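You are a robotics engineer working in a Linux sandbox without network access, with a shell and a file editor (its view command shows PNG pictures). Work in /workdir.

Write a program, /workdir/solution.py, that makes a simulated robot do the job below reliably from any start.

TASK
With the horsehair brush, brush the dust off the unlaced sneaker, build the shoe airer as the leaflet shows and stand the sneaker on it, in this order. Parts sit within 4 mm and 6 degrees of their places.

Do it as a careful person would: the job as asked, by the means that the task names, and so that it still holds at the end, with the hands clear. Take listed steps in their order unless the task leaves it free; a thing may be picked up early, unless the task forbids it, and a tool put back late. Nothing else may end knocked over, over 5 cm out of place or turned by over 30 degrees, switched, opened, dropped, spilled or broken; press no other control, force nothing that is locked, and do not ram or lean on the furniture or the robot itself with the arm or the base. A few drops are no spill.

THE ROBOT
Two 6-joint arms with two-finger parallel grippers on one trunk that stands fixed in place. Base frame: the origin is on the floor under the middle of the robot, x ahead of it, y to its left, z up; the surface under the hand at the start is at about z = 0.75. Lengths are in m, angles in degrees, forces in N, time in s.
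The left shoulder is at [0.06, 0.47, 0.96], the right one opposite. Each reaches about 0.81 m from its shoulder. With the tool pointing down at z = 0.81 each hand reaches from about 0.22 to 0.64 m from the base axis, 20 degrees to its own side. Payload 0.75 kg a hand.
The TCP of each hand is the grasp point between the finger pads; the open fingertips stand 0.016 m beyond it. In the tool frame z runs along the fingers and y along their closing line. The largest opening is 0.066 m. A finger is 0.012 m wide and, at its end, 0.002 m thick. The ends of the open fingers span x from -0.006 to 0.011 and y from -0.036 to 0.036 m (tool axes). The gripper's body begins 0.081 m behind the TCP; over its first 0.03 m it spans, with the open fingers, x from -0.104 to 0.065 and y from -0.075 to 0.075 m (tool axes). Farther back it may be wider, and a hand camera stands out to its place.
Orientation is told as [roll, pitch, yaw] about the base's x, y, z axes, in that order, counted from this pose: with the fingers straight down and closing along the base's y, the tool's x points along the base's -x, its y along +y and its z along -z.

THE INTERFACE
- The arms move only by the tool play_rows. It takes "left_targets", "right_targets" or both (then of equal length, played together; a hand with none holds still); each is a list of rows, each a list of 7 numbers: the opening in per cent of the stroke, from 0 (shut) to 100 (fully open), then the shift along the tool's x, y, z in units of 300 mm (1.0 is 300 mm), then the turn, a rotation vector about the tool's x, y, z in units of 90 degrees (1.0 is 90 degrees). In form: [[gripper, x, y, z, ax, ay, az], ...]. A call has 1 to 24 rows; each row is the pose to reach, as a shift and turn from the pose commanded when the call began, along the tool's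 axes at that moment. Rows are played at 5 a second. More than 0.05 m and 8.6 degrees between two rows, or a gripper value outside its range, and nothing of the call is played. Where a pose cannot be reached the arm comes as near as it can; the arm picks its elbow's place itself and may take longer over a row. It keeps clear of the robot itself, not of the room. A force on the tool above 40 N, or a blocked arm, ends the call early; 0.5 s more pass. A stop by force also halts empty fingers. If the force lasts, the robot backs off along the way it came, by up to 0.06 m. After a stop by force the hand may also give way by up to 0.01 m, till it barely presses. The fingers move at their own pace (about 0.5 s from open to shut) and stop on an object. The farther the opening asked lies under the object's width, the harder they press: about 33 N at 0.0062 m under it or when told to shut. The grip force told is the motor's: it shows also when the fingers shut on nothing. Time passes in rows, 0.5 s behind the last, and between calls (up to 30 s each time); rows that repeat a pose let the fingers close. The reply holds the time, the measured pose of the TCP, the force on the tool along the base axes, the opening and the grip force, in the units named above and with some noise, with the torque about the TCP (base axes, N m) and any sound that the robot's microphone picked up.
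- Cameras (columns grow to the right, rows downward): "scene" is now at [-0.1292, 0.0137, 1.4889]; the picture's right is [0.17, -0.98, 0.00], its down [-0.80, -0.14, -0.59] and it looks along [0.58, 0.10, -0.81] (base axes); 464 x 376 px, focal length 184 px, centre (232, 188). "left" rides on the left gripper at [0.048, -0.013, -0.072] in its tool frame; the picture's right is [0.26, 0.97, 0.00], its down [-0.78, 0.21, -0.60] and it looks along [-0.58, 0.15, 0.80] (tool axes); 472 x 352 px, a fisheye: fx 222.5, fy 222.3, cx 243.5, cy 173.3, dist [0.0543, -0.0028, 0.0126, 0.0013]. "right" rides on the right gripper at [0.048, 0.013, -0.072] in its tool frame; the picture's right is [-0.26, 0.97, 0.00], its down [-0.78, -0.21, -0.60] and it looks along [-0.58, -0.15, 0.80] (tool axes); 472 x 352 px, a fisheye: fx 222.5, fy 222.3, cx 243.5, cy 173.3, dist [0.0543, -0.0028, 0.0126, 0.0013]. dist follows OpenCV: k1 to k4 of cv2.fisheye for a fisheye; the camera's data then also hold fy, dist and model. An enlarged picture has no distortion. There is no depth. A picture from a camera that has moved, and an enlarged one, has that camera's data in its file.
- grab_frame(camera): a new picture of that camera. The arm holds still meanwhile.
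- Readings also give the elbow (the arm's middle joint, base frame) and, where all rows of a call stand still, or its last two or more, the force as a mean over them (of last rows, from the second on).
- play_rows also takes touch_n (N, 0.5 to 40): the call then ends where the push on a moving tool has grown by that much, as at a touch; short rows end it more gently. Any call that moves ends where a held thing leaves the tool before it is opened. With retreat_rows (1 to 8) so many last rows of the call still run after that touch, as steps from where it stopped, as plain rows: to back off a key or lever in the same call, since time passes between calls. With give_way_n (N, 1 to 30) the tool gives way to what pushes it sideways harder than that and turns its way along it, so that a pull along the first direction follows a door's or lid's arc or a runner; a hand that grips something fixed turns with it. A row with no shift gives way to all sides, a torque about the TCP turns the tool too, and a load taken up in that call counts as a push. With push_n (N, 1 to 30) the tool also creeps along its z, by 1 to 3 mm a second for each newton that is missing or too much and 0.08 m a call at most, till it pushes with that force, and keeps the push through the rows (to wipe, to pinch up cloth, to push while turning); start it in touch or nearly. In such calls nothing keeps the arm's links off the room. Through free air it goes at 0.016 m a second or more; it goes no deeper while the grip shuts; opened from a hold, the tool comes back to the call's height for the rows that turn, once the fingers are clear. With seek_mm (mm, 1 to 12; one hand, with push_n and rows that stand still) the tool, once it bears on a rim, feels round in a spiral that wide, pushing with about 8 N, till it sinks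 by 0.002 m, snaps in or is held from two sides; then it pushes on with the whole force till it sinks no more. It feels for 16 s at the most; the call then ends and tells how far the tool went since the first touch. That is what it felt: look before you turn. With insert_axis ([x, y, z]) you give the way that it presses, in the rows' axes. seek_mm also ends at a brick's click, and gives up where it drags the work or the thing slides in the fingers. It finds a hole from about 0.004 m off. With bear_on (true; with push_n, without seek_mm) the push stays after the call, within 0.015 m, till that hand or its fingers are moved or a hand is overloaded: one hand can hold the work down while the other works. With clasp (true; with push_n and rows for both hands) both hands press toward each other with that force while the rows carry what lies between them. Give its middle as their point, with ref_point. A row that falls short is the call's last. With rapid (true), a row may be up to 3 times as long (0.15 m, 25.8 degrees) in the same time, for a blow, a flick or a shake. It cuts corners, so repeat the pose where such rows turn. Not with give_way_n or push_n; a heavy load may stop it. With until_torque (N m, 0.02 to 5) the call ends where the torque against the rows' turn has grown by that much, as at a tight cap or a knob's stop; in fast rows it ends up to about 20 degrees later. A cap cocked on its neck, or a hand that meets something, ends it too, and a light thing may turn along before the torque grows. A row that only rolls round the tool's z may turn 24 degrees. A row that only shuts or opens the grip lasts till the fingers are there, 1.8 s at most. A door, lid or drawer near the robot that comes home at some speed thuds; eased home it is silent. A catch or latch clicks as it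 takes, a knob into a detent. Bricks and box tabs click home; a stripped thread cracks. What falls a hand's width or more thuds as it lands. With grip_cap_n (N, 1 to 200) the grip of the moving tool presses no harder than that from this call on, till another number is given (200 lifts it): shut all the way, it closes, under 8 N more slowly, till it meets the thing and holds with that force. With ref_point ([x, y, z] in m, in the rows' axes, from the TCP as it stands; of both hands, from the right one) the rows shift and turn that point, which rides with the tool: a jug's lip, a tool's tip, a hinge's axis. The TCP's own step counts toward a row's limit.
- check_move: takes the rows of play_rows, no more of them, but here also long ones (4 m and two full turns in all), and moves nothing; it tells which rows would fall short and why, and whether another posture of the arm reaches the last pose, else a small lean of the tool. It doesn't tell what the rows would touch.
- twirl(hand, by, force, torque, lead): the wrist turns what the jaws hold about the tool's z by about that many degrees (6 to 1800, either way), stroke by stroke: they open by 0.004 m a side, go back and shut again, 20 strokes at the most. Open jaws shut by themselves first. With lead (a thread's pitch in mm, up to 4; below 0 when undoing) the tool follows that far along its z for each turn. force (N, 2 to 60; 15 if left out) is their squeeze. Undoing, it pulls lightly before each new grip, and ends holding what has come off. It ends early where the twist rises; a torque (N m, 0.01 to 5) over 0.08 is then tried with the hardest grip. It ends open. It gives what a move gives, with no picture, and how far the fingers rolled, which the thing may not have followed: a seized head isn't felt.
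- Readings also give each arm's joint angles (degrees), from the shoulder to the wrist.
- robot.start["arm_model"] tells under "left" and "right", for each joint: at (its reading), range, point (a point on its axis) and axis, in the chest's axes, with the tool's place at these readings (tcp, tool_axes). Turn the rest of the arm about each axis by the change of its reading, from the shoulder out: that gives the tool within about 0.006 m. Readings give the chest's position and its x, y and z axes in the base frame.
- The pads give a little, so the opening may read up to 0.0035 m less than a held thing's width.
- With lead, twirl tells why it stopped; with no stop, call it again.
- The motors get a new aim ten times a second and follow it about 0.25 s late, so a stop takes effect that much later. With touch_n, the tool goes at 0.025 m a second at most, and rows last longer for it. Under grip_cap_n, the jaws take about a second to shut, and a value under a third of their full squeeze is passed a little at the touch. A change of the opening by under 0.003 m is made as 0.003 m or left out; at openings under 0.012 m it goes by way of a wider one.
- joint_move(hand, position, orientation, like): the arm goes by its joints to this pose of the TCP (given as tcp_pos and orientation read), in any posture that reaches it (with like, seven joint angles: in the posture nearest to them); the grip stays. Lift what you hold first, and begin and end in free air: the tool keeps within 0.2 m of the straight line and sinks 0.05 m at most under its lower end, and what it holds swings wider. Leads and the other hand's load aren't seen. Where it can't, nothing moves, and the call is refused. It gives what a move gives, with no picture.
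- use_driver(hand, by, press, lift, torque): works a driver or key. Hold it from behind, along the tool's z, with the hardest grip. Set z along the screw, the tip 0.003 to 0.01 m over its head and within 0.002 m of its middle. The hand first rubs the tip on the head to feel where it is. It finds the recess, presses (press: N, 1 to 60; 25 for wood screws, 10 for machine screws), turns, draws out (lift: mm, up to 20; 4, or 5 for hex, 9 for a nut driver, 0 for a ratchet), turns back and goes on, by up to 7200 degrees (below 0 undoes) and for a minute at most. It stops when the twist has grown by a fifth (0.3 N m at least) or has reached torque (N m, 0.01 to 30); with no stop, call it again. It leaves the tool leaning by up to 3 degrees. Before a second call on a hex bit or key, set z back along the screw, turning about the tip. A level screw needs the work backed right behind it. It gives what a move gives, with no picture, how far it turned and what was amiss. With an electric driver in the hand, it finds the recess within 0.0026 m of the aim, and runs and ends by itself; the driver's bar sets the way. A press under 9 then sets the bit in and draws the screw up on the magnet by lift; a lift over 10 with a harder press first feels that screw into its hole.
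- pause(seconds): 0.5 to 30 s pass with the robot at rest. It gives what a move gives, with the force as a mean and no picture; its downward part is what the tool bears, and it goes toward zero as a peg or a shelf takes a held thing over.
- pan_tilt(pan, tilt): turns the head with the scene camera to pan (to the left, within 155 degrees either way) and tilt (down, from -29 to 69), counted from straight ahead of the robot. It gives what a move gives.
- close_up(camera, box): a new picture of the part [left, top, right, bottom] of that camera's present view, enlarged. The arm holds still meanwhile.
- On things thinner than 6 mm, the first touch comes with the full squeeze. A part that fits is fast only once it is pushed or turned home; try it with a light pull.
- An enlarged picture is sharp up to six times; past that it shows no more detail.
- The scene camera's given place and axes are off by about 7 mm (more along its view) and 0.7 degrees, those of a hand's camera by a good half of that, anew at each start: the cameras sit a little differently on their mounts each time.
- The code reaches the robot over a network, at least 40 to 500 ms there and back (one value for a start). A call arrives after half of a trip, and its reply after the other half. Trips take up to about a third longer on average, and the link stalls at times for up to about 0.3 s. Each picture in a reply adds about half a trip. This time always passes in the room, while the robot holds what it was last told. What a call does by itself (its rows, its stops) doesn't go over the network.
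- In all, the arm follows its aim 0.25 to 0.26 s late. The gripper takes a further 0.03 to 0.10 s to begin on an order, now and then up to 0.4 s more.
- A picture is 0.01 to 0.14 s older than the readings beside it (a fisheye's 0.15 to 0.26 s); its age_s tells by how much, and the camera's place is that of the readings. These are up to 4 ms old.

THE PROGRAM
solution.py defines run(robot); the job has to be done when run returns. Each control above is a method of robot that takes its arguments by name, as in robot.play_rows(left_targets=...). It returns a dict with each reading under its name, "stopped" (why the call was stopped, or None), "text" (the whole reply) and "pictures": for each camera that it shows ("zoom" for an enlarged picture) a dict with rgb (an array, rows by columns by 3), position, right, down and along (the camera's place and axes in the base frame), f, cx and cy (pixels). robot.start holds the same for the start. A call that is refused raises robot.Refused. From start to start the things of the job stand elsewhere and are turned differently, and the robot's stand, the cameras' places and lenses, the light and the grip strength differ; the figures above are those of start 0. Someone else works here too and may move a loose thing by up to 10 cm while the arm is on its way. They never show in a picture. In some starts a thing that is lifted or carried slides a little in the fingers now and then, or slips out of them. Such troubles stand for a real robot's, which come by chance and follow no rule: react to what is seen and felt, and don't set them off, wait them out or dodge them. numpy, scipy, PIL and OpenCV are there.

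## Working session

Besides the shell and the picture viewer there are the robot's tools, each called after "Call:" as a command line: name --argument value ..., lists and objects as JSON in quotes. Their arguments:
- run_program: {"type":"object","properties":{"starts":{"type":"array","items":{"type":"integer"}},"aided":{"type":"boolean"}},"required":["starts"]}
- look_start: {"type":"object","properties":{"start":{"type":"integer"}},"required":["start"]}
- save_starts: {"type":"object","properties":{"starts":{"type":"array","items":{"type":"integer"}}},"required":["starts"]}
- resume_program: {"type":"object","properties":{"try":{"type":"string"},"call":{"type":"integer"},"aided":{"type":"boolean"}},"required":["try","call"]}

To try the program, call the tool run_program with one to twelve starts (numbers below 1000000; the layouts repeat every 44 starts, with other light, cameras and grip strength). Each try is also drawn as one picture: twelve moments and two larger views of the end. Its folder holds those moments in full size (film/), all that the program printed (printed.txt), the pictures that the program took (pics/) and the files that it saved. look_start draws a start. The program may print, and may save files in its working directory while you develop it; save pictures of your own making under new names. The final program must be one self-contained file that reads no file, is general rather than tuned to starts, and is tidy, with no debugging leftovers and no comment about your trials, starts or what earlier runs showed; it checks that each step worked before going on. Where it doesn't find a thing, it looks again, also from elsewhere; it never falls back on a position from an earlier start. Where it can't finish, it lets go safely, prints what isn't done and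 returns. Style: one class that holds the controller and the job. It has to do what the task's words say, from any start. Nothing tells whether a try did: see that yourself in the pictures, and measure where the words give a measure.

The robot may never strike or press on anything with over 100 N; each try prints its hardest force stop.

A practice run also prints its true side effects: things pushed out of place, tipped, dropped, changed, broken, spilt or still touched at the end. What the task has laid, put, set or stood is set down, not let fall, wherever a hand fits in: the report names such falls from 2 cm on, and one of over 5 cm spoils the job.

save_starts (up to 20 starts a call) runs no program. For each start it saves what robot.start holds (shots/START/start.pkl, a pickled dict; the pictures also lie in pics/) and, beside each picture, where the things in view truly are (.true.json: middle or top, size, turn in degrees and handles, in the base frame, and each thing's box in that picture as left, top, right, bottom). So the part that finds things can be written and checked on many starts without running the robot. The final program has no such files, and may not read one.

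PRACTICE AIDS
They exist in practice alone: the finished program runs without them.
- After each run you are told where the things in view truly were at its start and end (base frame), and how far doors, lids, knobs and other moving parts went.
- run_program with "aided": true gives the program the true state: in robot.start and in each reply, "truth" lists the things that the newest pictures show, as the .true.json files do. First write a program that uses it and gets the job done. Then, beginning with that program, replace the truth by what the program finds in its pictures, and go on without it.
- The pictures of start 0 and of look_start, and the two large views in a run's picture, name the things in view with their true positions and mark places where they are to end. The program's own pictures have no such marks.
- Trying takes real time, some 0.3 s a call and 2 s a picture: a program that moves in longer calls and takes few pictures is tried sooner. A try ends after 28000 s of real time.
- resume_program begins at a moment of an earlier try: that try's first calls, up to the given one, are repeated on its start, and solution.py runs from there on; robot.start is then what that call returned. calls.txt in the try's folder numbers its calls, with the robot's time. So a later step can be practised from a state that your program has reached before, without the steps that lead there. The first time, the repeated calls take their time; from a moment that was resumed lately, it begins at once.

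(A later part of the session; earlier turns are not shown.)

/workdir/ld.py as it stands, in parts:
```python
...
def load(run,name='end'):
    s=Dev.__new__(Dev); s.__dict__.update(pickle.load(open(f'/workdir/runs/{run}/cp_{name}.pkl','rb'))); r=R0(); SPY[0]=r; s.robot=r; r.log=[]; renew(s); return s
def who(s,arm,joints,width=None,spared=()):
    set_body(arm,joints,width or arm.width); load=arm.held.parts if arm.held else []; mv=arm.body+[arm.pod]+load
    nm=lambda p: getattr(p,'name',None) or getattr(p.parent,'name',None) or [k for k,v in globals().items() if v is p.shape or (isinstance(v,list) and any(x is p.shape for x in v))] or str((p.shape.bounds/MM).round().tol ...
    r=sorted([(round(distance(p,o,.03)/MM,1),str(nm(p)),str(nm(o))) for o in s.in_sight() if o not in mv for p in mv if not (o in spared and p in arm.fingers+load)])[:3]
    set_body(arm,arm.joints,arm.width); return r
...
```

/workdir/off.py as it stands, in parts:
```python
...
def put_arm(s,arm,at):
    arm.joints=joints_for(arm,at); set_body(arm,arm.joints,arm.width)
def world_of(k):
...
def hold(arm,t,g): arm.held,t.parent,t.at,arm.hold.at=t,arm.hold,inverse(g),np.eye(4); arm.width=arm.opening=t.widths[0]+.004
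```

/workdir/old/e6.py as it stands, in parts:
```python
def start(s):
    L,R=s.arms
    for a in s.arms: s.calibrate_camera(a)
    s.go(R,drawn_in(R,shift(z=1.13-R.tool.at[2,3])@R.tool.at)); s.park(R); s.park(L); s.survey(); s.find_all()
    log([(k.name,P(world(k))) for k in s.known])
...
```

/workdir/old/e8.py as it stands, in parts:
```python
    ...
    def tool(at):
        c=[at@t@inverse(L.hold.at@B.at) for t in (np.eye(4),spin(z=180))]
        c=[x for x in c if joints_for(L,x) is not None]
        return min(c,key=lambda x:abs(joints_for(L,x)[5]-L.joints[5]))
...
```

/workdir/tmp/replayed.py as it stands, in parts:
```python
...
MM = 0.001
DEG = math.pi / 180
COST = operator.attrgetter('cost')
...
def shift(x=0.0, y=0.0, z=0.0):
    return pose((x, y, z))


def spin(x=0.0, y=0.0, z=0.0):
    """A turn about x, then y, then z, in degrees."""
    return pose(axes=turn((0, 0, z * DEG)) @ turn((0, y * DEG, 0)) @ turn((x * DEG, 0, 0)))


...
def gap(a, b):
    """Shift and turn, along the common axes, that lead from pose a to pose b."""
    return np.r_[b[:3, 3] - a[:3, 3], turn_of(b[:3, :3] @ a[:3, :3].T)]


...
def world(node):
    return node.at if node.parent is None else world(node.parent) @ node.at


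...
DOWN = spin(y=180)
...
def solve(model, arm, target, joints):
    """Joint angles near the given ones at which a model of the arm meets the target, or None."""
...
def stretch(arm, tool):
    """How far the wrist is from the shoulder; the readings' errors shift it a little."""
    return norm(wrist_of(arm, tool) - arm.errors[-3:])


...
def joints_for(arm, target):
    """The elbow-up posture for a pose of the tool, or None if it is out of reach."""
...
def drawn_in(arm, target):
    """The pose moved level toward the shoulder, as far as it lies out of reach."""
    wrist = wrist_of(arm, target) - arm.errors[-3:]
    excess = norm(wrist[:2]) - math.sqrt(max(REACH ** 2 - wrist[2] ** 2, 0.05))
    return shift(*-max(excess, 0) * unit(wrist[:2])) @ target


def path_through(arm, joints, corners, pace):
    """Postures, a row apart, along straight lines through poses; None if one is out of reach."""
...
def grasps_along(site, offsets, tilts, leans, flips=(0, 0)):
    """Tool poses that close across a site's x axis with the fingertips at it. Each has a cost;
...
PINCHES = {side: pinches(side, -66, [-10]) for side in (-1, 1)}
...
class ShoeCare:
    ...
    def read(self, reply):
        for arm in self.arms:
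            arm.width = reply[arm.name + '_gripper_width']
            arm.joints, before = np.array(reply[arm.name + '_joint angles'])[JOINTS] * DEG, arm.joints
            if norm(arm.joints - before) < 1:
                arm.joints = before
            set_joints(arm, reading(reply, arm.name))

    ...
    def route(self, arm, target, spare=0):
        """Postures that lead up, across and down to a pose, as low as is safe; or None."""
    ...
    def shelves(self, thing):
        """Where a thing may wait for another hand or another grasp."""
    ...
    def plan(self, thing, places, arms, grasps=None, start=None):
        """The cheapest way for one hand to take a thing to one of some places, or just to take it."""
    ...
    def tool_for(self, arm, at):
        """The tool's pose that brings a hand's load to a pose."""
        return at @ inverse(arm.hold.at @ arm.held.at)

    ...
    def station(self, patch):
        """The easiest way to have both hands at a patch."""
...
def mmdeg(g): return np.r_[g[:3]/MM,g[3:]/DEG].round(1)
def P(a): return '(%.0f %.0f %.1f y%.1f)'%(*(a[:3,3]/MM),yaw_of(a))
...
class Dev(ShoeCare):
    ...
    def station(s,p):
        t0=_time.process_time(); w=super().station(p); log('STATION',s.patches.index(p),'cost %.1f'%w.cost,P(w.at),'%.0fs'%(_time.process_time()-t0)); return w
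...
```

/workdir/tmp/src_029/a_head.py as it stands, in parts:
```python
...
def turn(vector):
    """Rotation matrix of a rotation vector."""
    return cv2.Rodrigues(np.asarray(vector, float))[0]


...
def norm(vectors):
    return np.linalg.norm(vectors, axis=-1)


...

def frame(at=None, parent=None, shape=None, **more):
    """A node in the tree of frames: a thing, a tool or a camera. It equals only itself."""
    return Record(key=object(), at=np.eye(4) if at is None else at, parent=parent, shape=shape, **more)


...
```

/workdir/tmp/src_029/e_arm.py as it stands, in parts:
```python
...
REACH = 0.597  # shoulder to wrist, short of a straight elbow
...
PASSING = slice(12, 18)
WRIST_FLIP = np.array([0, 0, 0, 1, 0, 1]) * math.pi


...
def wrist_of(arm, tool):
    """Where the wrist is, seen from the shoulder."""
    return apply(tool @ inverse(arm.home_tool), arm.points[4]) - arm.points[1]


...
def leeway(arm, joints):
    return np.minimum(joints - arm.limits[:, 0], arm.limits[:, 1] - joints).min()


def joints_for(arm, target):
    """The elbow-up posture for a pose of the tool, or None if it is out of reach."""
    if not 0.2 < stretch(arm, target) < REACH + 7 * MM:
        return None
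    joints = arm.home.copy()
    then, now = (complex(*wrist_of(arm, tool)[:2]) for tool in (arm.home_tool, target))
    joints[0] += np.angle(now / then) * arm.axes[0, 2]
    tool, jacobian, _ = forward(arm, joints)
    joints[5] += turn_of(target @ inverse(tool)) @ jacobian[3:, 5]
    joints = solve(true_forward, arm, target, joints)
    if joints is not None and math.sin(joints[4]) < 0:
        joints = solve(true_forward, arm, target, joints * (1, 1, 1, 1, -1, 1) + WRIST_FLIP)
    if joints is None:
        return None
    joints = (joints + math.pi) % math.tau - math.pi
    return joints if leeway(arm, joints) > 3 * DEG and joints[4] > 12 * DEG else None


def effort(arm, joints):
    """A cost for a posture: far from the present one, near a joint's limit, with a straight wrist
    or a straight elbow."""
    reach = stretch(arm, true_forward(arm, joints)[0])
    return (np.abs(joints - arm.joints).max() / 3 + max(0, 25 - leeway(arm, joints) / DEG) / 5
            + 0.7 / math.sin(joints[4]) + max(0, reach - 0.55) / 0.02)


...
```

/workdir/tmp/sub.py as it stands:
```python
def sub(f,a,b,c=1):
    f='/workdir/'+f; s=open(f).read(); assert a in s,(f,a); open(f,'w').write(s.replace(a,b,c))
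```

```bash
cd /workdir; tail -32 runs/029_start229/dev.txt | head -22 | cut -c1-260; cat > /tmp/t.py <<'E'
from ld import *
s=load('029_start229','t1'); R=s.arms[1]; L=s.arms[0]
print(P(R.tool.at),R.held.name,P(world(s.brush)),mmdeg(gap(np.eye(4),R.hold.at)), P(world(s.brush.home)))
print(who(s,R,R.joints))
way=s.plan(s.brush,[R.origin]+s.shelves(s.brush),[R]); print(way.cost, way.place is R.origin, P(world(way.place)))
place=way.place
steps=[drawn_in(R,s.tool_for(R,world(place)@st)) for st in place.entry]
t=drawn_in(R,shift(z=.025)@steps[0]); print(P(t),joints_for(R,t))
print(who(s,R,joints_for(R,t)))
print(s.route(R,t))
E
./py /tmp/t.py
```

```text
#473 TROUBLE in recover RuntimeError('no free way for the right hand') travel<let_go<recover
#473 RECOVER
#473 PUT brush right (196 -131 -5.8 y-81.2)
#473 TROUBLE in recover RuntimeError('no free way for the right hand') travel<let_go<recover
#473 RECOVER
#473 PUT brush right (196 -131 -5.8 y-81.2)
#473 TROUBLE in recover RuntimeError('no free way for the right hand') travel<let_go<recover
#473 RECOVER
#473 PUT brush right (196 -131 -5.8 y-81.2)
#473 TROUBLE in recover RuntimeError('no free way for the right hand') travel<let_go<recover
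#473 RECOVER
#473 PUT brush right (196 -131 -5.8 y-81.2)
#473 TROUBLE in recover RuntimeError('no free way for the right hand') travel<let_go<recover
#473 RECOVER
#473 PUT brush right (196 -131 -5.8 y-81.2)
#473 TROUBLE in recover RuntimeError('no free way for the right hand') travel<let_go<recover
#473 RECOVER
#473 PUT brush right (196 -131 -5.8 y-81.2)
#473 TROUBLE in recover RuntimeError('no free way for the right hand') travel<let_go<recover
#473 RECOVER
#473 PUT brush right (196 -131 -5.8 y-81.2)
#473 TROUBLE in recover RuntimeError('no free way for the right hand') travel<let_go<recover
(514 -59 820.2 y-81.1) brush (528 -97 795.6 y-80.5) [ -0.1   0.7 -11.1   5.1 -10.5   0.3] (515 -98 750.2 y-81.0)
[(np.float64(14.7), 'brush', 'board'), (np.float64(17.5), 'brush', 'board'), (30.0, "['CAMERA_POD']", "['FINGERS']")]Traceback (most recent call last):
  File "/tmp/t.py", line 5, in <module>
    way=s.plan(s.brush,[R.origin]+s.shelves(s.brush),[R]); print(way.cost, way.place is R.origin, P(world(way.place)))
                                                                           ^^^^^^^^^
AttributeError: 'types.SimpleNamespace' object has no attribute 'place'
```

```bash
cd /workdir; grep -E "CLEAN|STATION|PICK|RELEASED|TROUBLE" runs/029_start237/dev.txt | cut -c1-200 | head -40; cat tmp/r0.txt tmp/r1.txt; cat runs/029_start229/printed.txt | tail -5
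```

```text
#36 PICK brush left cost 16.5 grasp [-32.   0.  38.   0. -40.   0.] lean 22 t=86
#46 TROUBLE RuntimeError('the brush has shifted in the fingers') watch_load<watch_load<put<put<carry<bring<brush_sneaker t=104
#55 RELEASED brush off [ 0.3 -0.7 -0.   0.   0.  -0.6] misplaced [0.5 1.2 0. ] TRUE(172 -103 771 y-86 t0) err(-0.1 0.9 -0.1) t=134
#67 PICK brush left cost 18.5 grasp [ -39.    0.   32.   62.   -0. -169.] lean 22 t=134
#73 TROUBLE RuntimeError('the fingers met something beside the brush') pick<pick<carry<bring<brush_sneaker t=155
#88 PICK brush right cost 8.8 grasp [44.  0. 36.  0.  6.  0.] lean 16 t=162
#94 TROUBLE RuntimeError('the fingers met something beside the brush') pick<pick<carry<bring<brush_sneaker t=183
#167 TROUBLE RuntimeError('the brush was not found') find<find<refresh<bring<brush_sneaker t=369
#207 TROUBLE RuntimeError('the brush was not found') find<find<refresh<bring<brush_sneaker t=456
#207 TROUBLE RuntimeError('the brush was not found') find<find<refresh<bring<brush_sneaker t=456
19
no free way for the right hand
```

```bash
cd /workdir; cat > /tmp/t.py <<'E'
from ld import *
s=load('029_start229','t1'); R=s.arms[1]; L=s.arms[0]
print(P(R.tool.at),R.held.name,P(world(s.brush)),mmdeg(gap(np.eye(4),R.hold.at)), P(world(s.brush.home)))
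print(who(s,R,R.joints))
place=R.origin
steps=[drawn_in(R,s.tool_for(R,world(place)@st)) for st in place.entry]
t=drawn_in(R,shift(z=.025)@steps[0]); print(P(t),joints_for(R,t),stretch(R,t))
print(s.route(R,t))
print(who(s,R,joints_for(R,t)))
E
./py /tmp/t.py; grep -n -B12 -A3 "#473 TROUBLE R" runs/029_start229/dev.txt | cut -c1-250; sed -n 1,200p runs/029_start237/dev.txt | grep -A28 "#36 PICK" | cut -c1-230
```

```text
(514 -59 820.2 y-81.1) brush (528 -97 795.6 y-80.5) [ -0.1   0.7 -11.1   5.1 -10.5   0.3] (515 -98 750.2 y-81.0)
[(np.float64(14.7), 'brush', 'board'), (np.float64(17.5), 'brush', 'board'), (30.0, "['CAMERA_POD']", "['FINGERS']")]
(505 -64 824.0 y-80.9) [ 0.77  1.1   0.54 -0.05  1.47 -0.93] 0.5970000000000032
None
[(np.float64(10.4), 'brush', 'board'), (np.float64(12.8), 'brush', 'board'), (30.0, "['CAMERA_POD']", "['FINGERS']")]
270-#466   off place [ 1.2  1.3  3.   0.1 -0.2  0.8] F [-2  2 12]
271-#470  m sneaker OK 196/342 s0.47 (509 252 750.0 y-90.8) TRUE(190 221 814 y-91 t0) err(0.8 0.1 -1.5)  sneaker[ 0.8 -0.8  0.   0.   0.  -0.9] 0.2s
272-#470 RELEASED sneaker off [ 0.8  0.8  0.   0.   0.  -0.9] misplaced [1.7 2.9 0. ] TRUE(190 221 814 y-91 t0) err(0.8 0.1 -1.5) t=1386
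273-#470 CHECKPOINT return_brush
274-#470 PUT brush right (196 -131 -5.8 y-81.2)
275-#473  m brush BAD 48/100 s0.17 (528 -97 795.6 y-80.5) TRUE(200 -132 813 y-80 t14) err(3.3 1.6 2.5) tool[0. 0. 0. 0. 0. 0.] [0. 0. 0. 0. 0. 0.] 0.2s
276-#473  m brush BAD 50/102 s0.19 (528 -97 795.6 y-80.5) TRUE(200 -132 813 y-80 t14) err(3.3 1.6 2.5) tool[0. 0. 0. 0. 0. 0.] [0. 0. 0. 0. 0. 0.] 0.2s
277-#473  m brush BAD 31/102 s0.19 (526 -103 810.3 y-84.5) TRUE(200 -132 813 y-80 t14) err(0.6 1.8 16.1) tool[0. 0. 0. 0. 0. 0.] [0. 0. 0. 0. 0. 0.] 0.2s
278-#473  m brush BAD 34/103 s0.16 (528 -85 783.8 y-76.6) TRUE(200 -132 813 y-80 t14) err(5.0 6.0 -10.4) tool[0. 0. 0. 0. 0. 0.] [0. 0. 0. 0. 0. 0.] 0.2s
279-#473  m brush BAD 5/58 s0.29 (523 -105 826.3 y-89.6) TRUE(200 -132 813 y-80 t14) err(-2.7 6.7 28.5) tool[0. 0. 0. 0. 0. 0.] [0. 0. 0. 0. 0. 0.] 0.2s
280-#473  m brush BAD 3/113 s0.12 (527 -71 776.5 y-71.7) TRUE(200 -132 813 y-80 t14) err(5.7 14.5 -21.2) tool[0. 0. 0. 0. 0. 0.] [0. 0. 0. 0. 0. 0.] 0.2s
281-#473  m brush BAD 48/100 s0.17 (528 -97 795.6 y-80.5) TRUE(200 -132 813 y-80 t14) err(3.3 1.6 2.5) tool[0. 0. 0. 0. 0. 0.] [0. 0. 0. 0. 0. 0.] 0.2s
282:#473 TROUBLE RuntimeError('the brush has shifted in the fingers') watch_load<watch_load<put<put<carry<bring<return_brush t=1392
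283-#473 CHECKPOINT t1
284-#473 RECOVER
285-#473 PUT brush right (196 -131 -5.8 y-81.2)
#36 PICK brush left cost 16.5 grasp [-32.   0.  38.   0. -40.   0.] lean 22 t=86
#38  m brush OK 31/31 s1.00 (574 -14 750.0 y-86.3) TRUE(172 -102 771 y-86 t0) err(0.2 1.1 -0.2) tool[-0.2  1.  -1.3  0.1 -0.  -0.1] brush[ 0.1  0.3  0.   0.  -0.  -0. ] 0.1s
#40  m brush OK 51/76 s0.60 (575 -15 750.1 y-85.9) TRUE(172 -102 771 y-86 t0) err(0.6 0.2 -0.1) tool[-0.6  0.2 -0.8  0.1 -0.   0. ] brush[ 0.4 -0.9  0.1 -0.   0.   0.4] 0.2s
#43  picked w=43.7
#43 PUT brush left (0 -60 4.0 y-90.0)
#46  m brush BAD 66/206 680/804 s0.25 (403 28 797.8 y-89.7) TRUE(-5 -61 814 y-90 t22) err(5.9 2.5 4.6) tool[0. 0. 0. 0. 0. 0.] [0. 0. 0. 0. 0. 0.] foot[0. 0. 0. 0. 0. 0.] 0.5s
#46  m brush BAD 99/208 673/800 s0.31 (403 28 797.8 y-89.7) TRUE(-5 -61 814 y-90 t22) err(5.9 2.5 4.6) tool[0. 0. 0. 0. 0. 0.] [0. 0. 0. 0. 0. 0.] foot[0. 0. 0. 0. 0. 0.] 0.9s
#46  m brush BAD 37/192 685/817 s0.17 (403 43 789.1 y-89.6) TRUE(-5 -61 814 y-90 t22) err(5.9 9.7 -5.4) tool[0. 0. 0. 0. 0. 0.] [0. 0. 0. 0. 0. 0.] foot[0. 0. 0. 0. 0. 0.] 0.9s
#46  m brush BAD 29/197 675/803 s0.12 (403 18 810.8 y-89.7) TRUE(-5 -61 814 y-90 t22) err(5.9 -0.9 16.4) tool[0. 0. 0. 0. 0. 0.] [0. 0. 0. 0. 0. 0.] foot[0. 0. 0. 0. 0. 0.] 0.9s
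#46  m brush BAD 35/170 680/867 s0.29 (403 59 785.8 y-89.6) TRUE(-5 -61 814 y-90 t22) err(5.8 19.9 -12.3) tool[0. 0. 0. 0. 0. 0.] [0. 0. 0. 0. 0. 0.] foot[0. 0. 0. 0. 0. 0.] 1.3s
#46  m brush BAD 34/211 675/810 s0.22 (403 13 826.7 y-89.8) TRUE(-5 -61 814 y-90 t22) err(5.9 -0.0 28.7) tool[0. 0. 0. 0. 0. 0.] [0. 0. 0. 0. 0. 0.] foot[0. 0. 0. 0. 0. 0.] 0.8s
#46  m brush BAD 66/206 680/804 s0.25 (403 28 797.8 y-89.7) TRUE(-5 -61 814 y-90 t22) err(5.9 2.5 4.6) tool[0. 0. 0. 0. 0. 0.] [0. 0. 0. 0. 0. 0.] foot[0. 0. 0. 0. 0. 0.] 0.4s
#46 TROUBLE RuntimeError('the brush has shifted in the fingers') watch_load<watch_load<put<put<carry<bring<brush_sneaker t=104
#46 CHECKPOINT t1
#46 RECOVER
#46 PUT brush left (172 -102 -5.9 y-86.1)
#49  m brush BAD 57/172 s0.33 (587 -15 808.6 y-85.8) TRUE(173 -103 823 y-86 t0) err(3.9 0.7 4.9) tool[0. 0. 0. 0. 0. 0.] [0. 0. 0. 0. 0. 0.] 0.3s
#49  m brush BAD 84/181 s0.29 (587 -15 808.6 y-85.8) TRUE(173 -103 823 y-86 t0) err(3.9 0.7 4.9) tool[0. 0. 0. 0. 0. 0.] [0. 0. 0. 0. 0. 0.] 0.5s
#49  m brush BAD 39/117 s0.17 (589 -1 800.4 y-78.1) TRUE(173 -103 823 y-86 t0) err(7.1 8.1 -4.4) tool[0. 0. 0. 0. 0. 0.] [0. 0. 0. 0. 0. 0.] 0.6s
#49  m brush BAD 71/175 s0.22 (583 -26 820.8 y-93.5) TRUE(173 -103 823 y-86 t0) err(-0.2 -2.9 15.9) tool[0. 0. 0. 0. 0. 0.] [0. 0. 0. 0. 0. 0.] 0.6s
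#49  m brush BAD 35/151 s0.16 (589 16 797.2 y-68.5) TRUE(173 -103 823 y-86 t0) err(8.9 18.4 -10.9) tool[0. 0. 0. 0. 0. 0.] [0. 0. 0. 0. 0. 0.] 0.5s
#49  m brush BAD 49/187 s0.18 (577 -31 835.6 y-103.3) TRUE(173 -103 823 y-86 t0) err(-4.9 -2.3 27.3) tool[0. 0. 0. 0. 0. 0.] [0. 0. 0. 0. 0. 0.] 0.5s
#49  m brush BAD 57/172 s0.33 (587 -15 808.6 y-85.8) TRUE(173 -103 823 y-86 t0) err(3.9 0.7 4.9) tool[0. 0. 0. 0. 0. 0.] [0. 0. 0. 0. 0. 0.] 0.3s
#55  m brush OK 111/136 s0.81 (574 -15 750.1 y-86.5) TRUE(172 -103 771 y-86 t0) err(-0.1 0.9 -0.1)  brush[-0.6 -0.3  0.  -0.   0.  -0.6] 0.2s
#55 RELEASED brush off [ 0.3 -0.7 -0.   0.   0.  -0.6] misplaced [0.5 1.2 0. ] TRUE(172 -103 771 y-86 t0) err(-0.1 0.9 -0.1) t=134
#56  m foot OK 879/967 s0.91 (402 87 756.0 y0.2)   foot[-0.  0.  0.  0.  0.  0.] 0.3s
#57  m side OK 141/174 s0.80 (351 362 756.0 y0.2) TRUE(-50 275 794 y-90 t0) err(-0.6 0.1 0.9)  side[-0. -0.  0.  0.  0.  0.] 0.2s
#58  m side OK 131/168 s0.78 (451 362 756.0 y0.2) TRUE(50 275 794 y-90 t0) err(-0.5 0.4 0.9)  side[-0.1 -0.1  0.   0.   0.   0. ] 0.4s
#59  m slat OK 73/73 s1.00 (403 -126 756.0 y0.3) TRUE(0 -213 763 y-90 t0) err(0.8 -0.1 0.4)  slat[0.1 0.  0.  0.  0.  0. ] 0.2s
```

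```bash
cd /workdir; cat > /tmp/t.py <<'E'
from ld import *
s=load('029_start229','t1'); R=arm=s.arms[1]; L=s.arms[0]
place=R.origin
steps=[drawn_in(R,s.tool_for(R,world(place)@st)) for st in place.entry]
for st in steps: print(P(st),who(s,R,joints_for(R,st))[0])
target=drawn_in(R,shift(z=.025)@steps[0]); start=R.tool.at; width=R.width
lowest, highest = sorted((start[2, 3], target[2, 3]))
for level in np.arange(min(highest, lowest + 0.06), 1.0, 0.02):
    path = [arm.joints]
    corners = [drawn_in(arm, shift(z=max(level - end[2, 3], 0)) @ end) for end in (start, target)]
    for corner, margin in zip(corners + [target], (None, 20 * MM, 2 * MM)):
        leg = path_through(arm, path[-1], [corner], 35 * MM)
        print(round(level,3),margin,leg is None, leg and [who(s,arm,j)[0] for j in leg+path[-1:]])
        if leg is None: break
        path+=leg
E
./py /tmp/t.py | cut -c1-250
```

```text
(507 -62 799.0 y-80.9) (np.float64(11.7), 'brush', 'board')
(507 -62 792.0 y-80.9) (np.float64(12.0), 'brush', 'board')
(507 -62 792.0 y-80.9) (np.float64(12.0), 'brush', 'board')Traceback (most recent call last):
  File "/tmp/t.py", line 5, in <module>
    for st in steps: print(P(st),who(s,R,joints_for(R,st))[0])
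                                 ~~~^^^^^^^^^^^^^^^^^^^^^^
  File "/workdir/ld.py", line 5, in who
    set_body(arm,joints,width or arm.width); load=arm.held.parts if arm.held else []; mv=arm.body+[arm.pod]+load
    ~~~~~~~~^^^^^^^^^^^^^^^^^^^^^^^^^^^^^^^
  File "/workdir/tmp/offsrc.py", line 697, in set_body
    arm.tool.at, jacobian, points = true_forward(arm, joints)
                                    ~~~~~~~~~~~~^^^^^^^^^^^^^
  File "/workdir/tmp/offsrc.py", line 606, in true_forward
    tool, jacobian, points = forward(arm, joints + arm.errors[:6])
                                          ~~~~~~~^~~~~~~~~~~~~~~~
TypeError: unsupported operand type(s) for +: 'NoneType' and 'float'
```

```bash
cd /workdir; cat > /tmp/t.py <<'E'
from ld import *
s=load('029_start229','t1'); R=arm=s.arms[1]; L=s.arms[0]
place=R.origin
steps=[drawn_in(R,s.tool_for(R,world(place)@st)) for st in place.entry]
print(R.limits/DEG, R.errors[:6]/DEG, R.errors[6:12]/DEG,R.errors[12:15]/MM,R.errors[-3:]/MM)
for st in steps: print(P(st),joints_for(R,st),solve(true_forward,R,st,R.joints),stretch(R,st))
target=drawn_in(R,shift(z=.025)@steps[0]); start=R.tool.at; width=R.width
lowest, highest = sorted((start[2, 3], target[2, 3]))
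for level in np.arange(min(highest, lowest + 0.06), .9, 0.02):
    path = [arm.joints]
    corners = [drawn_in(arm, shift(z=max(level - end[2, 3], 0)) @ end) for end in (start, target)]
    for corner, margin in zip(corners + [target], (None, 20 * MM, 2 * MM)):
        leg = path_through(arm, path[-1], [corner], 35 * MM)
        print(round(level,3),margin,leg is None, leg and [who(s,arm,j)[0] for j in leg+path[-1:]])
        if leg is None: break
        path+=leg
E
./py /tmp/t.py | cut -c1-250
```

```text
[[-175.  175.]
 [-104.   70.]
 [   2.  178.]
 [-175.  175.]
 [-105.  126.]
 [-175.  175.]] [ 0.43 -0.24 -0.02 -2.36  1.57 -1.25] [ 0.   -0.2  -2.16 -4.05  0.35  0.  ] [ 0.27  0.41 -0.54] [9.89 3.13 5.59]
(507 -62 799.0 y-80.9) [ 0.77  1.15  0.54 -0.05  1.42 -0.92] [ 0.77  1.15  0.54 -0.05  1.42 -0.92] 0.5970000000000073
(507 -62 792.0 y-80.9) [ 0.77  1.16  0.54 -0.05  1.41 -0.92] [ 0.77  1.16  0.54 -0.05  1.41 -0.92] 0.5970000000000066
(507 -62 792.0 y-80.9) [ 0.77  1.16  0.54 -0.05  1.41 -0.92] [ 0.77  1.16  0.54 -0.05  1.41 -0.92] 0.5970000000000066
(507 -62 775.5 y-80.9) None [ 0.77  1.18  0.54 -0.05  1.38 -0.92] 0.597000000000006
0.824 None False [(np.float64(14.7), 'brush', 'board'), (np.float64(14.7), 'brush', 'board')]
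0.824 0.02 False [(np.float64(12.6), 'brush', 'board'), (np.float64(10.4), 'brush', 'board'), (np.float64(14.7), 'brush', 'board')]
0.824 0.002 False [(np.float64(10.4), 'brush', 'board'), (np.float64(10.4), 'brush', 'board')]
0.844 None False [(np.float64(14.7), 'brush', 'board'), (np.float64(14.7), 'brush', 'board')]
0.844 0.02 False [(np.float64(11.8), 'brush', 'board'), (np.float64(8.8), 'brush', 'board'), (np.float64(14.7), 'brush', 'board')]
0.844 0.002 False [(np.float64(10.4), 'brush', 'board'), (np.float64(8.8), 'brush', 'board')]
0.864 None False [(np.float64(14.7), 'brush', 'board'), (np.float64(14.7), 'brush', 'board'), (np.float64(14.7), 'brush', 'board')]
0.864 0.02 False [(np.float64(10.7), 'brush', 'board'), (np.float64(6.8), 'brush', 'board'), (np.float64(14.7), 'brush', 'board')]
0.864 0.002 False [(np.float64(8.6), 'brush', 'board'), (np.float64(10.4), 'brush', 'board'), (np.float64(6.8), 'brush', 'board')]
0.884 None False [(np.float64(14.7), 'brush', 'board'), (np.float64(12.9), 'brush', 'board'), (np.float64(14.7), 'brush', 'board')]
0.884 0.02 False [(np.float64(8.9), 'brush', 'board'), (np.float64(4.2), 'brush', 'board'), (np.float64(12.9), 'brush', 'board')]
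0.884 0.002 False [(np.float64(7.3), 'brush', 'board'), (np.float64(10.4), 'brush', 'board'), (np.float64(4.2), 'brush', 'board')]
```

```bash
cd /workdir; for d in runs/02[5-9]*; do echo $d $(stat -c %y $d/calls.txt | cut -c12-19) $(tail -1 $d/calls.txt | cut -c1-60); done
```

```text
runs/025_start44 00:00:00 123 251.1 s close_up
runs/025_start47 00:00:00 118 211.7 s close_up
runs/025_start56 00:00:00 136 247.2 s grab_frame
runs/025_start63 00:00:00 118 243.9 s close_up
runs/026_start100 00:00:00 799 2334.2 s play_rows
runs/026_start105 00:00:00 203 413.8 s grab_frame
runs/026_start88 00:00:00 210 478.2 s close_up
runs/026_start91 00:00:00 554 1507.8 s play_rows
runs/027_start136 00:00:00 320 943.0 s close_up
runs/027_start138 00:00:00 349 960.2 s close_up
runs/027_start142 00:00:00 161 382.6 s play_rows
runs/027_start147 00:00:00 203 570.3 s grab_frame
runs/028_start133 00:00:00 743 2057.6 s close_up
runs/028_start179 00:00:00 526 1421.1 s grab_frame
runs/028_start187 00:00:00 382 945.5 s grab_frame
runs/028_start193 00:00:00 412 1107.2 s close_up
runs/029_start223 00:00:00 969 2540.2 s close_up
runs/029_start229 00:00:00 473 1391.8 s close_up
runs/029_start231 00:00:00 763 2024.3 s close_up
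runs/029_start237 00:00:00 207 456.0 s play_rows
```

```bash
cd /workdir; cat off.py; cat > /tmp/t.py <<'E'
from ld import *
import cProfile,pstats
s=world_of(9); L,R=s.arms; K=s.sneaker; side=1
g=grasps_along(shift(z=18*MM),[38],[-3],[])[0]; hold(R,s.brush,g.at); put_arm(s,R,drawn_in(R,world(s.board)@shift(-.02,-.31,.17)@DOWN))
pg=min(PINCHES[-side],key=COST); hold(L,K,pg.at); put_arm(s,L,drawn_in(L,s.tool_for(L,world(s.board)@shift(.15,.2,.09)@spin(z=90*side))))
pr=cProfile.Profile(); pr.enable()
for i in (16,21): w=s.station(s.patches[i])
pr.disable(); pstats.Stats(pr).sort_stats('cumtime').print_stats(14)
print(R.points, R.axes, R.home/DEG)
E
./py /tmp/t.py | cut -c1-150
```

```text
# offline ShoeCare with things at their true places: s=world_of(layout)
import glob,json,pickle,sys,time,warnings; warnings.simplefilter("ignore")
_src=''.join(open(f).read() for f in sorted(glob.glob('/workdir/src/[a-y]_*.py')))+open('/workdir/wrap.py').read()
open('/workdir/tmp/offsrc.py','w').write(_src); exec(compile(_src,'/workdir/tmp/offsrc.py','exec'))
class R0:
    n=0
def put_arm(s,arm,at):
    arm.joints=joints_for(arm,at); set_body(arm,arm.joints,arm.width)
def world_of(k):
    r=R0(); r.start=pickle.load(open(f'/workdir/shots/{k}/start.pkl','rb')); SPY[0]=r; s=ShoeCare(r); T={}
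    for f in sorted(glob.glob(f'/workdir/shots/{k}/pics/*.true.json'),key=lambda f:'scene' not in f):
        D={}
        for t in json.load(open(f))['things']: D.setdefault(t['name'],[]).append(t)
        for n,v in D.items():
            if len(v)>len(T.get(n,[])): T[n]=v
    s.board.at=shift(*T['airer foot'][0]['centre'][:2],BOARD_TOP); s.known=[s.board,s.foot]+s.sides
    for t,x,y in zip(s.known[1:],(0,-.05,.05),(0,.275,.275)): t.parent,t.at=s.board,shift(x,y)
    s.room.append(frame(None,s.board,KEEP_OUT))
    for ts,n,o in ((s.slats,'airer slat',90),([s.heel_stop],'heel stop',90),([s.brush],'horsehair brush',0),([s.sneaker],'unlaced sneaker',0)):
        for t,x in zip(ts,T.get(n,[])): t.at=shift(*x['centre'][:2],.756 if 'a' in n[:1] or n[:4]=='heel' else .75)@spin(z=x['yaw']+o); s.known.append(t)
    for a in s.arms: put_arm(s,a,PARKED[a.name])
    return s
def hold(arm,t,g): arm.held,t.parent,t.at,arm.hold.at=t,arm.hold,inverse(g),np.eye(4); arm.width=arm.opening=t.widths[0]+.004
         11018150 function calls (10997757 primitive calls) in 28.736 seconds

   Ordered by: cumulative time
   List reduced from 152 to 14 due to restriction <14>

   ncalls  tottime  percall  cumtime  percall filename:lineno(function)
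        2    0.018    0.009   28.736   14.368 /workdir/tmp/offsrc.py:1462(station)
     3132    0.065    0.000   26.722    0.009 /workdir/tmp/offsrc.py:1436(reaches)
     6614    0.212    0.000   22.696    0.003 /workdir/tmp/offsrc.py:641(joints_for)
     4873    0.817    0.000   19.944    0.004 /workdir/tmp/offsrc.py:610(solve)
    37560    0.373    0.000   16.431    0.000 /workdir/tmp/offsrc.py:604(true_forward)
    42197    5.202    0.000   15.194    0.000 /workdir/tmp/offsrc.py:587(forward)
   291135    0.594    0.000    4.338    0.000 /workdir/tmp/offsrc.py:26(turn)
   291135    3.596    0.000    3.596    0.000 {Rodrigues}
    33441    0.366    0.000    2.748    0.000 /workdir/tmp/offsrc.py:65(gap)
     3498    0.465    0.000    1.987    0.001 /workdir/tmp/offsrc.py:1409(brush_corners)
   257579    0.691    0.000    1.964    0.000 /workdir/tmp/offsrc.py:40(pose)


[[ 0.06 -0.47  0.91]
 [ 0.06 -0.47  0.96]
 [ 0.17 -0.41  1.24]
 [ 0.34 -0.31  1.23]
 [ 0.43 -0.27  1.23]
 [ 0.43 -0.27  1.13]] [[ 0.    0.    1.  ]
 [-0.48  0.88  0.  ]
 [-0.48  0.88  0.  ]
 [ 0.87  0.48 -0.03]
 [-0.48  0.88 -0.  ]
 [-0.01 -0.01 -1.  ]] [28.92 12.09 79.76 -0.04 89.11 28.65]
```

```bash
cd /workdir; cat > /tmp/e.py <<'E'
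from sub import sub
import re
s=open('src/e_arm.py').read()
a=s.index('def joints_for'); b=s.index('def effort')
new='''def plain_joints(arm, target):
    """The elbow-up posture in which an arm that doesn't bend meets a pose within its reach."""
    axes, wrist = arm.axes, wrist_of(arm, target) - arm.errors[-3:]
    upper, fore = arm.points[[2, 4]] - arm.points[[1, 2]]
    bend = angle_about(axes[2], upper, fore)
    cosine = (wrist @ wrist - upper @ upper - fore @ fore) / (2 * norm(upper) * norm(fore))
    elbow = math.copysign(math.acos(min(cosine, 1)), bend) - bend
    waist = angle_about(axes[0], upper + fore, wrist)
    first, third = turn(axes[0] * waist), turn(axes[2] * elbow)
    shoulder = angle_about(axes[1], upper + third @ fore, wrist @ first)
    rest = (first @ turn(axes[1] * shoulder) @ third).T @ target[:3, :3] @ arm.home_tool[:3, :3].T
    changes = [waist, shoulder, elbow]
    for axis, pointer in axes[[(3, 5), (4, 5), (5, 4)], :]:
        changes.append(angle_about(axis, pointer, rest @ pointer))
        rest = turn(-axis * changes[-1]) @ rest
    return (arm.home + changes - arm.errors[:6] + math.pi) % math.tau - math.pi


def joints_for(arm, target):
    """The posture for a pose of the tool, or None if it is out of reach."""
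    if not 0.2 < stretch(arm, target) < REACH + 7 * MM:
        return None
    joints = plain_joints(arm, target)
    joints = solve(true_forward, arm, target, joints) if leeway(arm, joints) > 0 else None
    return None if joints is None or leeway(arm, joints) < 3 * DEG or joints[4] < 12 * DEG else joints


'''
old=s[a:b]
open('tmp/old_ik.py','w').write("WRIST_FLIP = np.array([0, 0, 0, 1, 0, 1]) * math.pi\n"+old.replace('def joints_for','def old_joints_for'))
open('src/e_arm.py','w').write((s[:a]+new+s[b:]).replace("WRIST_FLIP = np.array([0, 0, 0, 1, 0, 1]) * math.pi\n",""))
sub('src/a_head.py','''def frame(at=None''','''def angle_about(axis, a, b):
    """The turn about an axis that takes one direction toward another."""
    return math.atan2(np.linalg.det([axis, a, b]), a @ b - (axis @ a) * (axis @ b))


def frame(at=None''')
E
PYTHONPATH=tmp python3 /tmp/e.py; cat > /tmp/t.py <<'E'
from ld import *
exec(open('/workdir/tmp/old_ik.py').read())
s=load('029_start229','t1'); rng=np.random.default_rng(0)
for arm in s.arms:
    T=[shift(*rng.uniform((.1,-.4,.78),(.6,.4,1.1)))@spin(*rng.uniform(-60,60,2),rng.uniform(-180,180))@DOWN for _ in range(3000)]
    T=[drawn_in(arm,t) if i%2 else t for i,t in enumerate(T)]
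    t0=time.process_time(); A=[old_joints_for(arm,t) for t in T]; t1=time.process_time(); B=[joints_for(arm,t) for t in T]; t2=time.process_time()
    print(t1-t0,t2-t1,sum(a is not None for a in A),sum(a is not None for a in B),'lost',sum(a is not None and b is None for a,b in zip(A,B)),'differ',sum(a is not None and b is not None and abs(a-b).max()>.01 for a,b in zip(A,B)))
    print([(a.round(2),stretch(arm,t)) for a,b,t in zip(A,B,T) if a is not None and b is None][:4])
    print(np.percentile([abs(plain_joints(arm,t)-b)/DEG for b,t in zip(B,T) if b is not None],[50,99],axis=0))
print(norm(arm.points[2]-arm.points[1]),norm(arm.points[4]-arm.points[2]))
E
./py /tmp/t.py | cut -c1-350
```

```text
4.022045181999999 1.905047164 1566 1566 lost 0 differ 0
[]
[[0.07 0.61 0.89 0.16 0.29 0.13]
 [0.23 0.9  2.02 0.76 0.82 0.8 ]]
3.306631627999999 1.8638563300000008 1587 1587 lost 0 differ 0
[]
[[0.11 0.32 0.36 0.39 0.25 0.28]
 [0.43 0.82 0.95 1.27 0.8  1.18]]
0.30589393586666597 0.300079222872894
```

```bash
cd /workdir; for r in runs/02[6-9]*; do grep -E "PICK|picked" $r/dev.txt | awk -v r=${r#runs/} '/PICK/{p=$0} /picked/{print r, p, $3}' ; done | sed -E 's/#[0-9]+ //; s/t=[0-9]+//' | grep -v "lean -\?0 " | sort -k3,3 | cut -c1-150; echo;  for r in runs/02[6-9]*; do grep -E "PICK|picked" $r/dev.txt | awk '/PICK/{p=$3; l=$(NF-1)} /picked/{if (l==0) print p, $3}' ; done | sort | uniq -c | awk '{printf "%s %s(%s) ",$2,$3,$1}'; cat tmp/r0.txt tmp/r1.txt; ls runs/029*/mv.pkl
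```

```text
027_start136 PICK brush right cost 3.0 grasp [-22.   0.  41.  31.  -0. 177.] lean 8  w=39.4
027_start147 PICK brush right cost 2.5 grasp [ 22.   0.  41.   0. -20.   0.] lean -8  w=40.3
028_start193 PICK brush left cost 15.6 grasp [-32.   0.  38.   0. -40.   0.] lean 22  w=40.7
028_start193 PICK brush left cost 17.6 grasp [ -39.    0.   32.   62.   -0. -169.] lean 22  w=43.7
029_start223 PICK brush right cost 2.1 grasp [ -43.    0.   36.    5.   -0. -180.] lean 8  w=39.9
029_start223 PICK brush right cost 5.9 grasp [44.  0. 36.  0.  6.  0.] lean -16  w=41.3
029_start229 PICK brush right cost 2.1 grasp [-40.   0.  37.   9.  -0. 180.] lean 8  w=38.7
029_start237 PICK brush left cost 16.5 grasp [-32.   0.  38.   0. -40.   0.] lean 22  w=43.7
026_start100 PICK heel stop left cost 15.5 grasp [-28.   0.  40.   0. -20.   0.] lean -30  w=14.1
026_start105 PICK heel stop right cost 14.0 grasp [-25.   0.  39.   0. -10.   0.] lean -24  w=14.2
026_start88 PICK heel stop right cost 15.7 grasp [ -7.   0.  38. -16.  -0. 179.] lean -30  w=14.2
026_start91 PICK heel stop right cost 15.8 grasp [ -2.   0.  40.   0. -20.   0.] lean -30  w=14.1
028_start133 PICK heel stop right cost 17.4 grasp [-25.   0.  39.   0. -10.   0.] lean -24  w=14.2
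029_start223 PICK heel stop right cost 15.9 grasp [-15.   0.  40.   0. -20.   0.] lean -30  w=14.3
029_start231 PICK heel stop right cost 18.3 grasp [-25.   0.  39.   0. -10.   0.] lean -24  w=14.3
026_start100 PICK slat left cost 2.3 grasp [ 4.  0. 21.  0.  0.  0.] lean -10  w=13.9
026_start100 PICK slat left cost 3.6 grasp [  1.   0.  23.   0. -10.   0.] lean -10  w=13.9
026_start100 PICK slat right cost 5.2 grasp [-15.   0.  24.   0. -20.   0.] lean -10  w=13.9
026_start88 PICK slat left cost 8.0 grasp [-9.  0. 21.  0.  0.  0.] lean -10  w=14.1
028_start133 PICK slat left cost 8.9 grasp [-9.  0. 21.  0.  0.  0.] lean -10  w=13.9
028_start133 PICK slat right cost 2.7 grasp [ 4.  0. 21.  0.  0.  0.] lean -10  w=13.9
028_start133 PICK slat right cost 5.5 grasp [-12.   0.  23.   0. -10.   0.] lean -10  w=13.9
029_start223 PICK slat right cost 2.7 grasp [ 4.  0. 21.  0.  0.  0.] lean -10  w=14.0
029_start231 PICK slat left cost 2.3 grasp [ 4.  0. 21.  0.  0.  0.] lean -10  w=14.1
029_start231 PICK slat left cost 4.1 grasp [-12.   0.  23.   0. -10.   0.] lean -10  w=13.9
029_start231 PICK slat right cost 4.7 grasp [-15.   0.  24.   0. -20.   0.] lean -10  w=13.9
026_start100 PICK sneaker left cost 7.5 grasp [-68.  37.  82.   1. -20.   4.] lean -5  w=10.7
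028_start133 PICK sneaker left cost 37.3 grasp [-78.  36.  78.   8.   1.   8.] lean -28  w=9.3
028_start193 PICK sneaker left cost 22.7 grasp [-65.  35.  79.   9.  -9.   8.] lean -28  w=8.4
029_start229 PICK sneaker left cost 33.9 grasp [-78.  36.  78.   8.   1.   8.] lean -21  w=7.3

brush w=38.8(2) brush w=38.9(5) brush w=39.0(6) brush w=39.1(1) brush w=39.2(10) heel w=13.9(1) heel w=14.0(1) heel w=14.2(1) heel w=14.3(1) side w=7.0(5) side w=7.1(2) side w=7.2(2) side w=7.3(5) slat w=13.9(11) slat w=14.0(6) sneaker w=7.0(2) sneaker w=7.2(1) sneaker w=7.3(2) sneaker w=7.4(2) sneaker w=7.5(1) sneaker w=7.7(5) sneaker w=7.8(2) sneaker w=7.9(1) sneaker w=8.0(4) sneaker w=8.1(1) sneaker w=8.4(3) sneaker w=8.6(1) sneaker w=8.8(1) sneaker w=9.3(1) #207 TROUBLE RuntimeError('the brush was not found') find<find<refresh<bring<brush_sneaker t=456
19
runs/029_start237/mv.pkl
```

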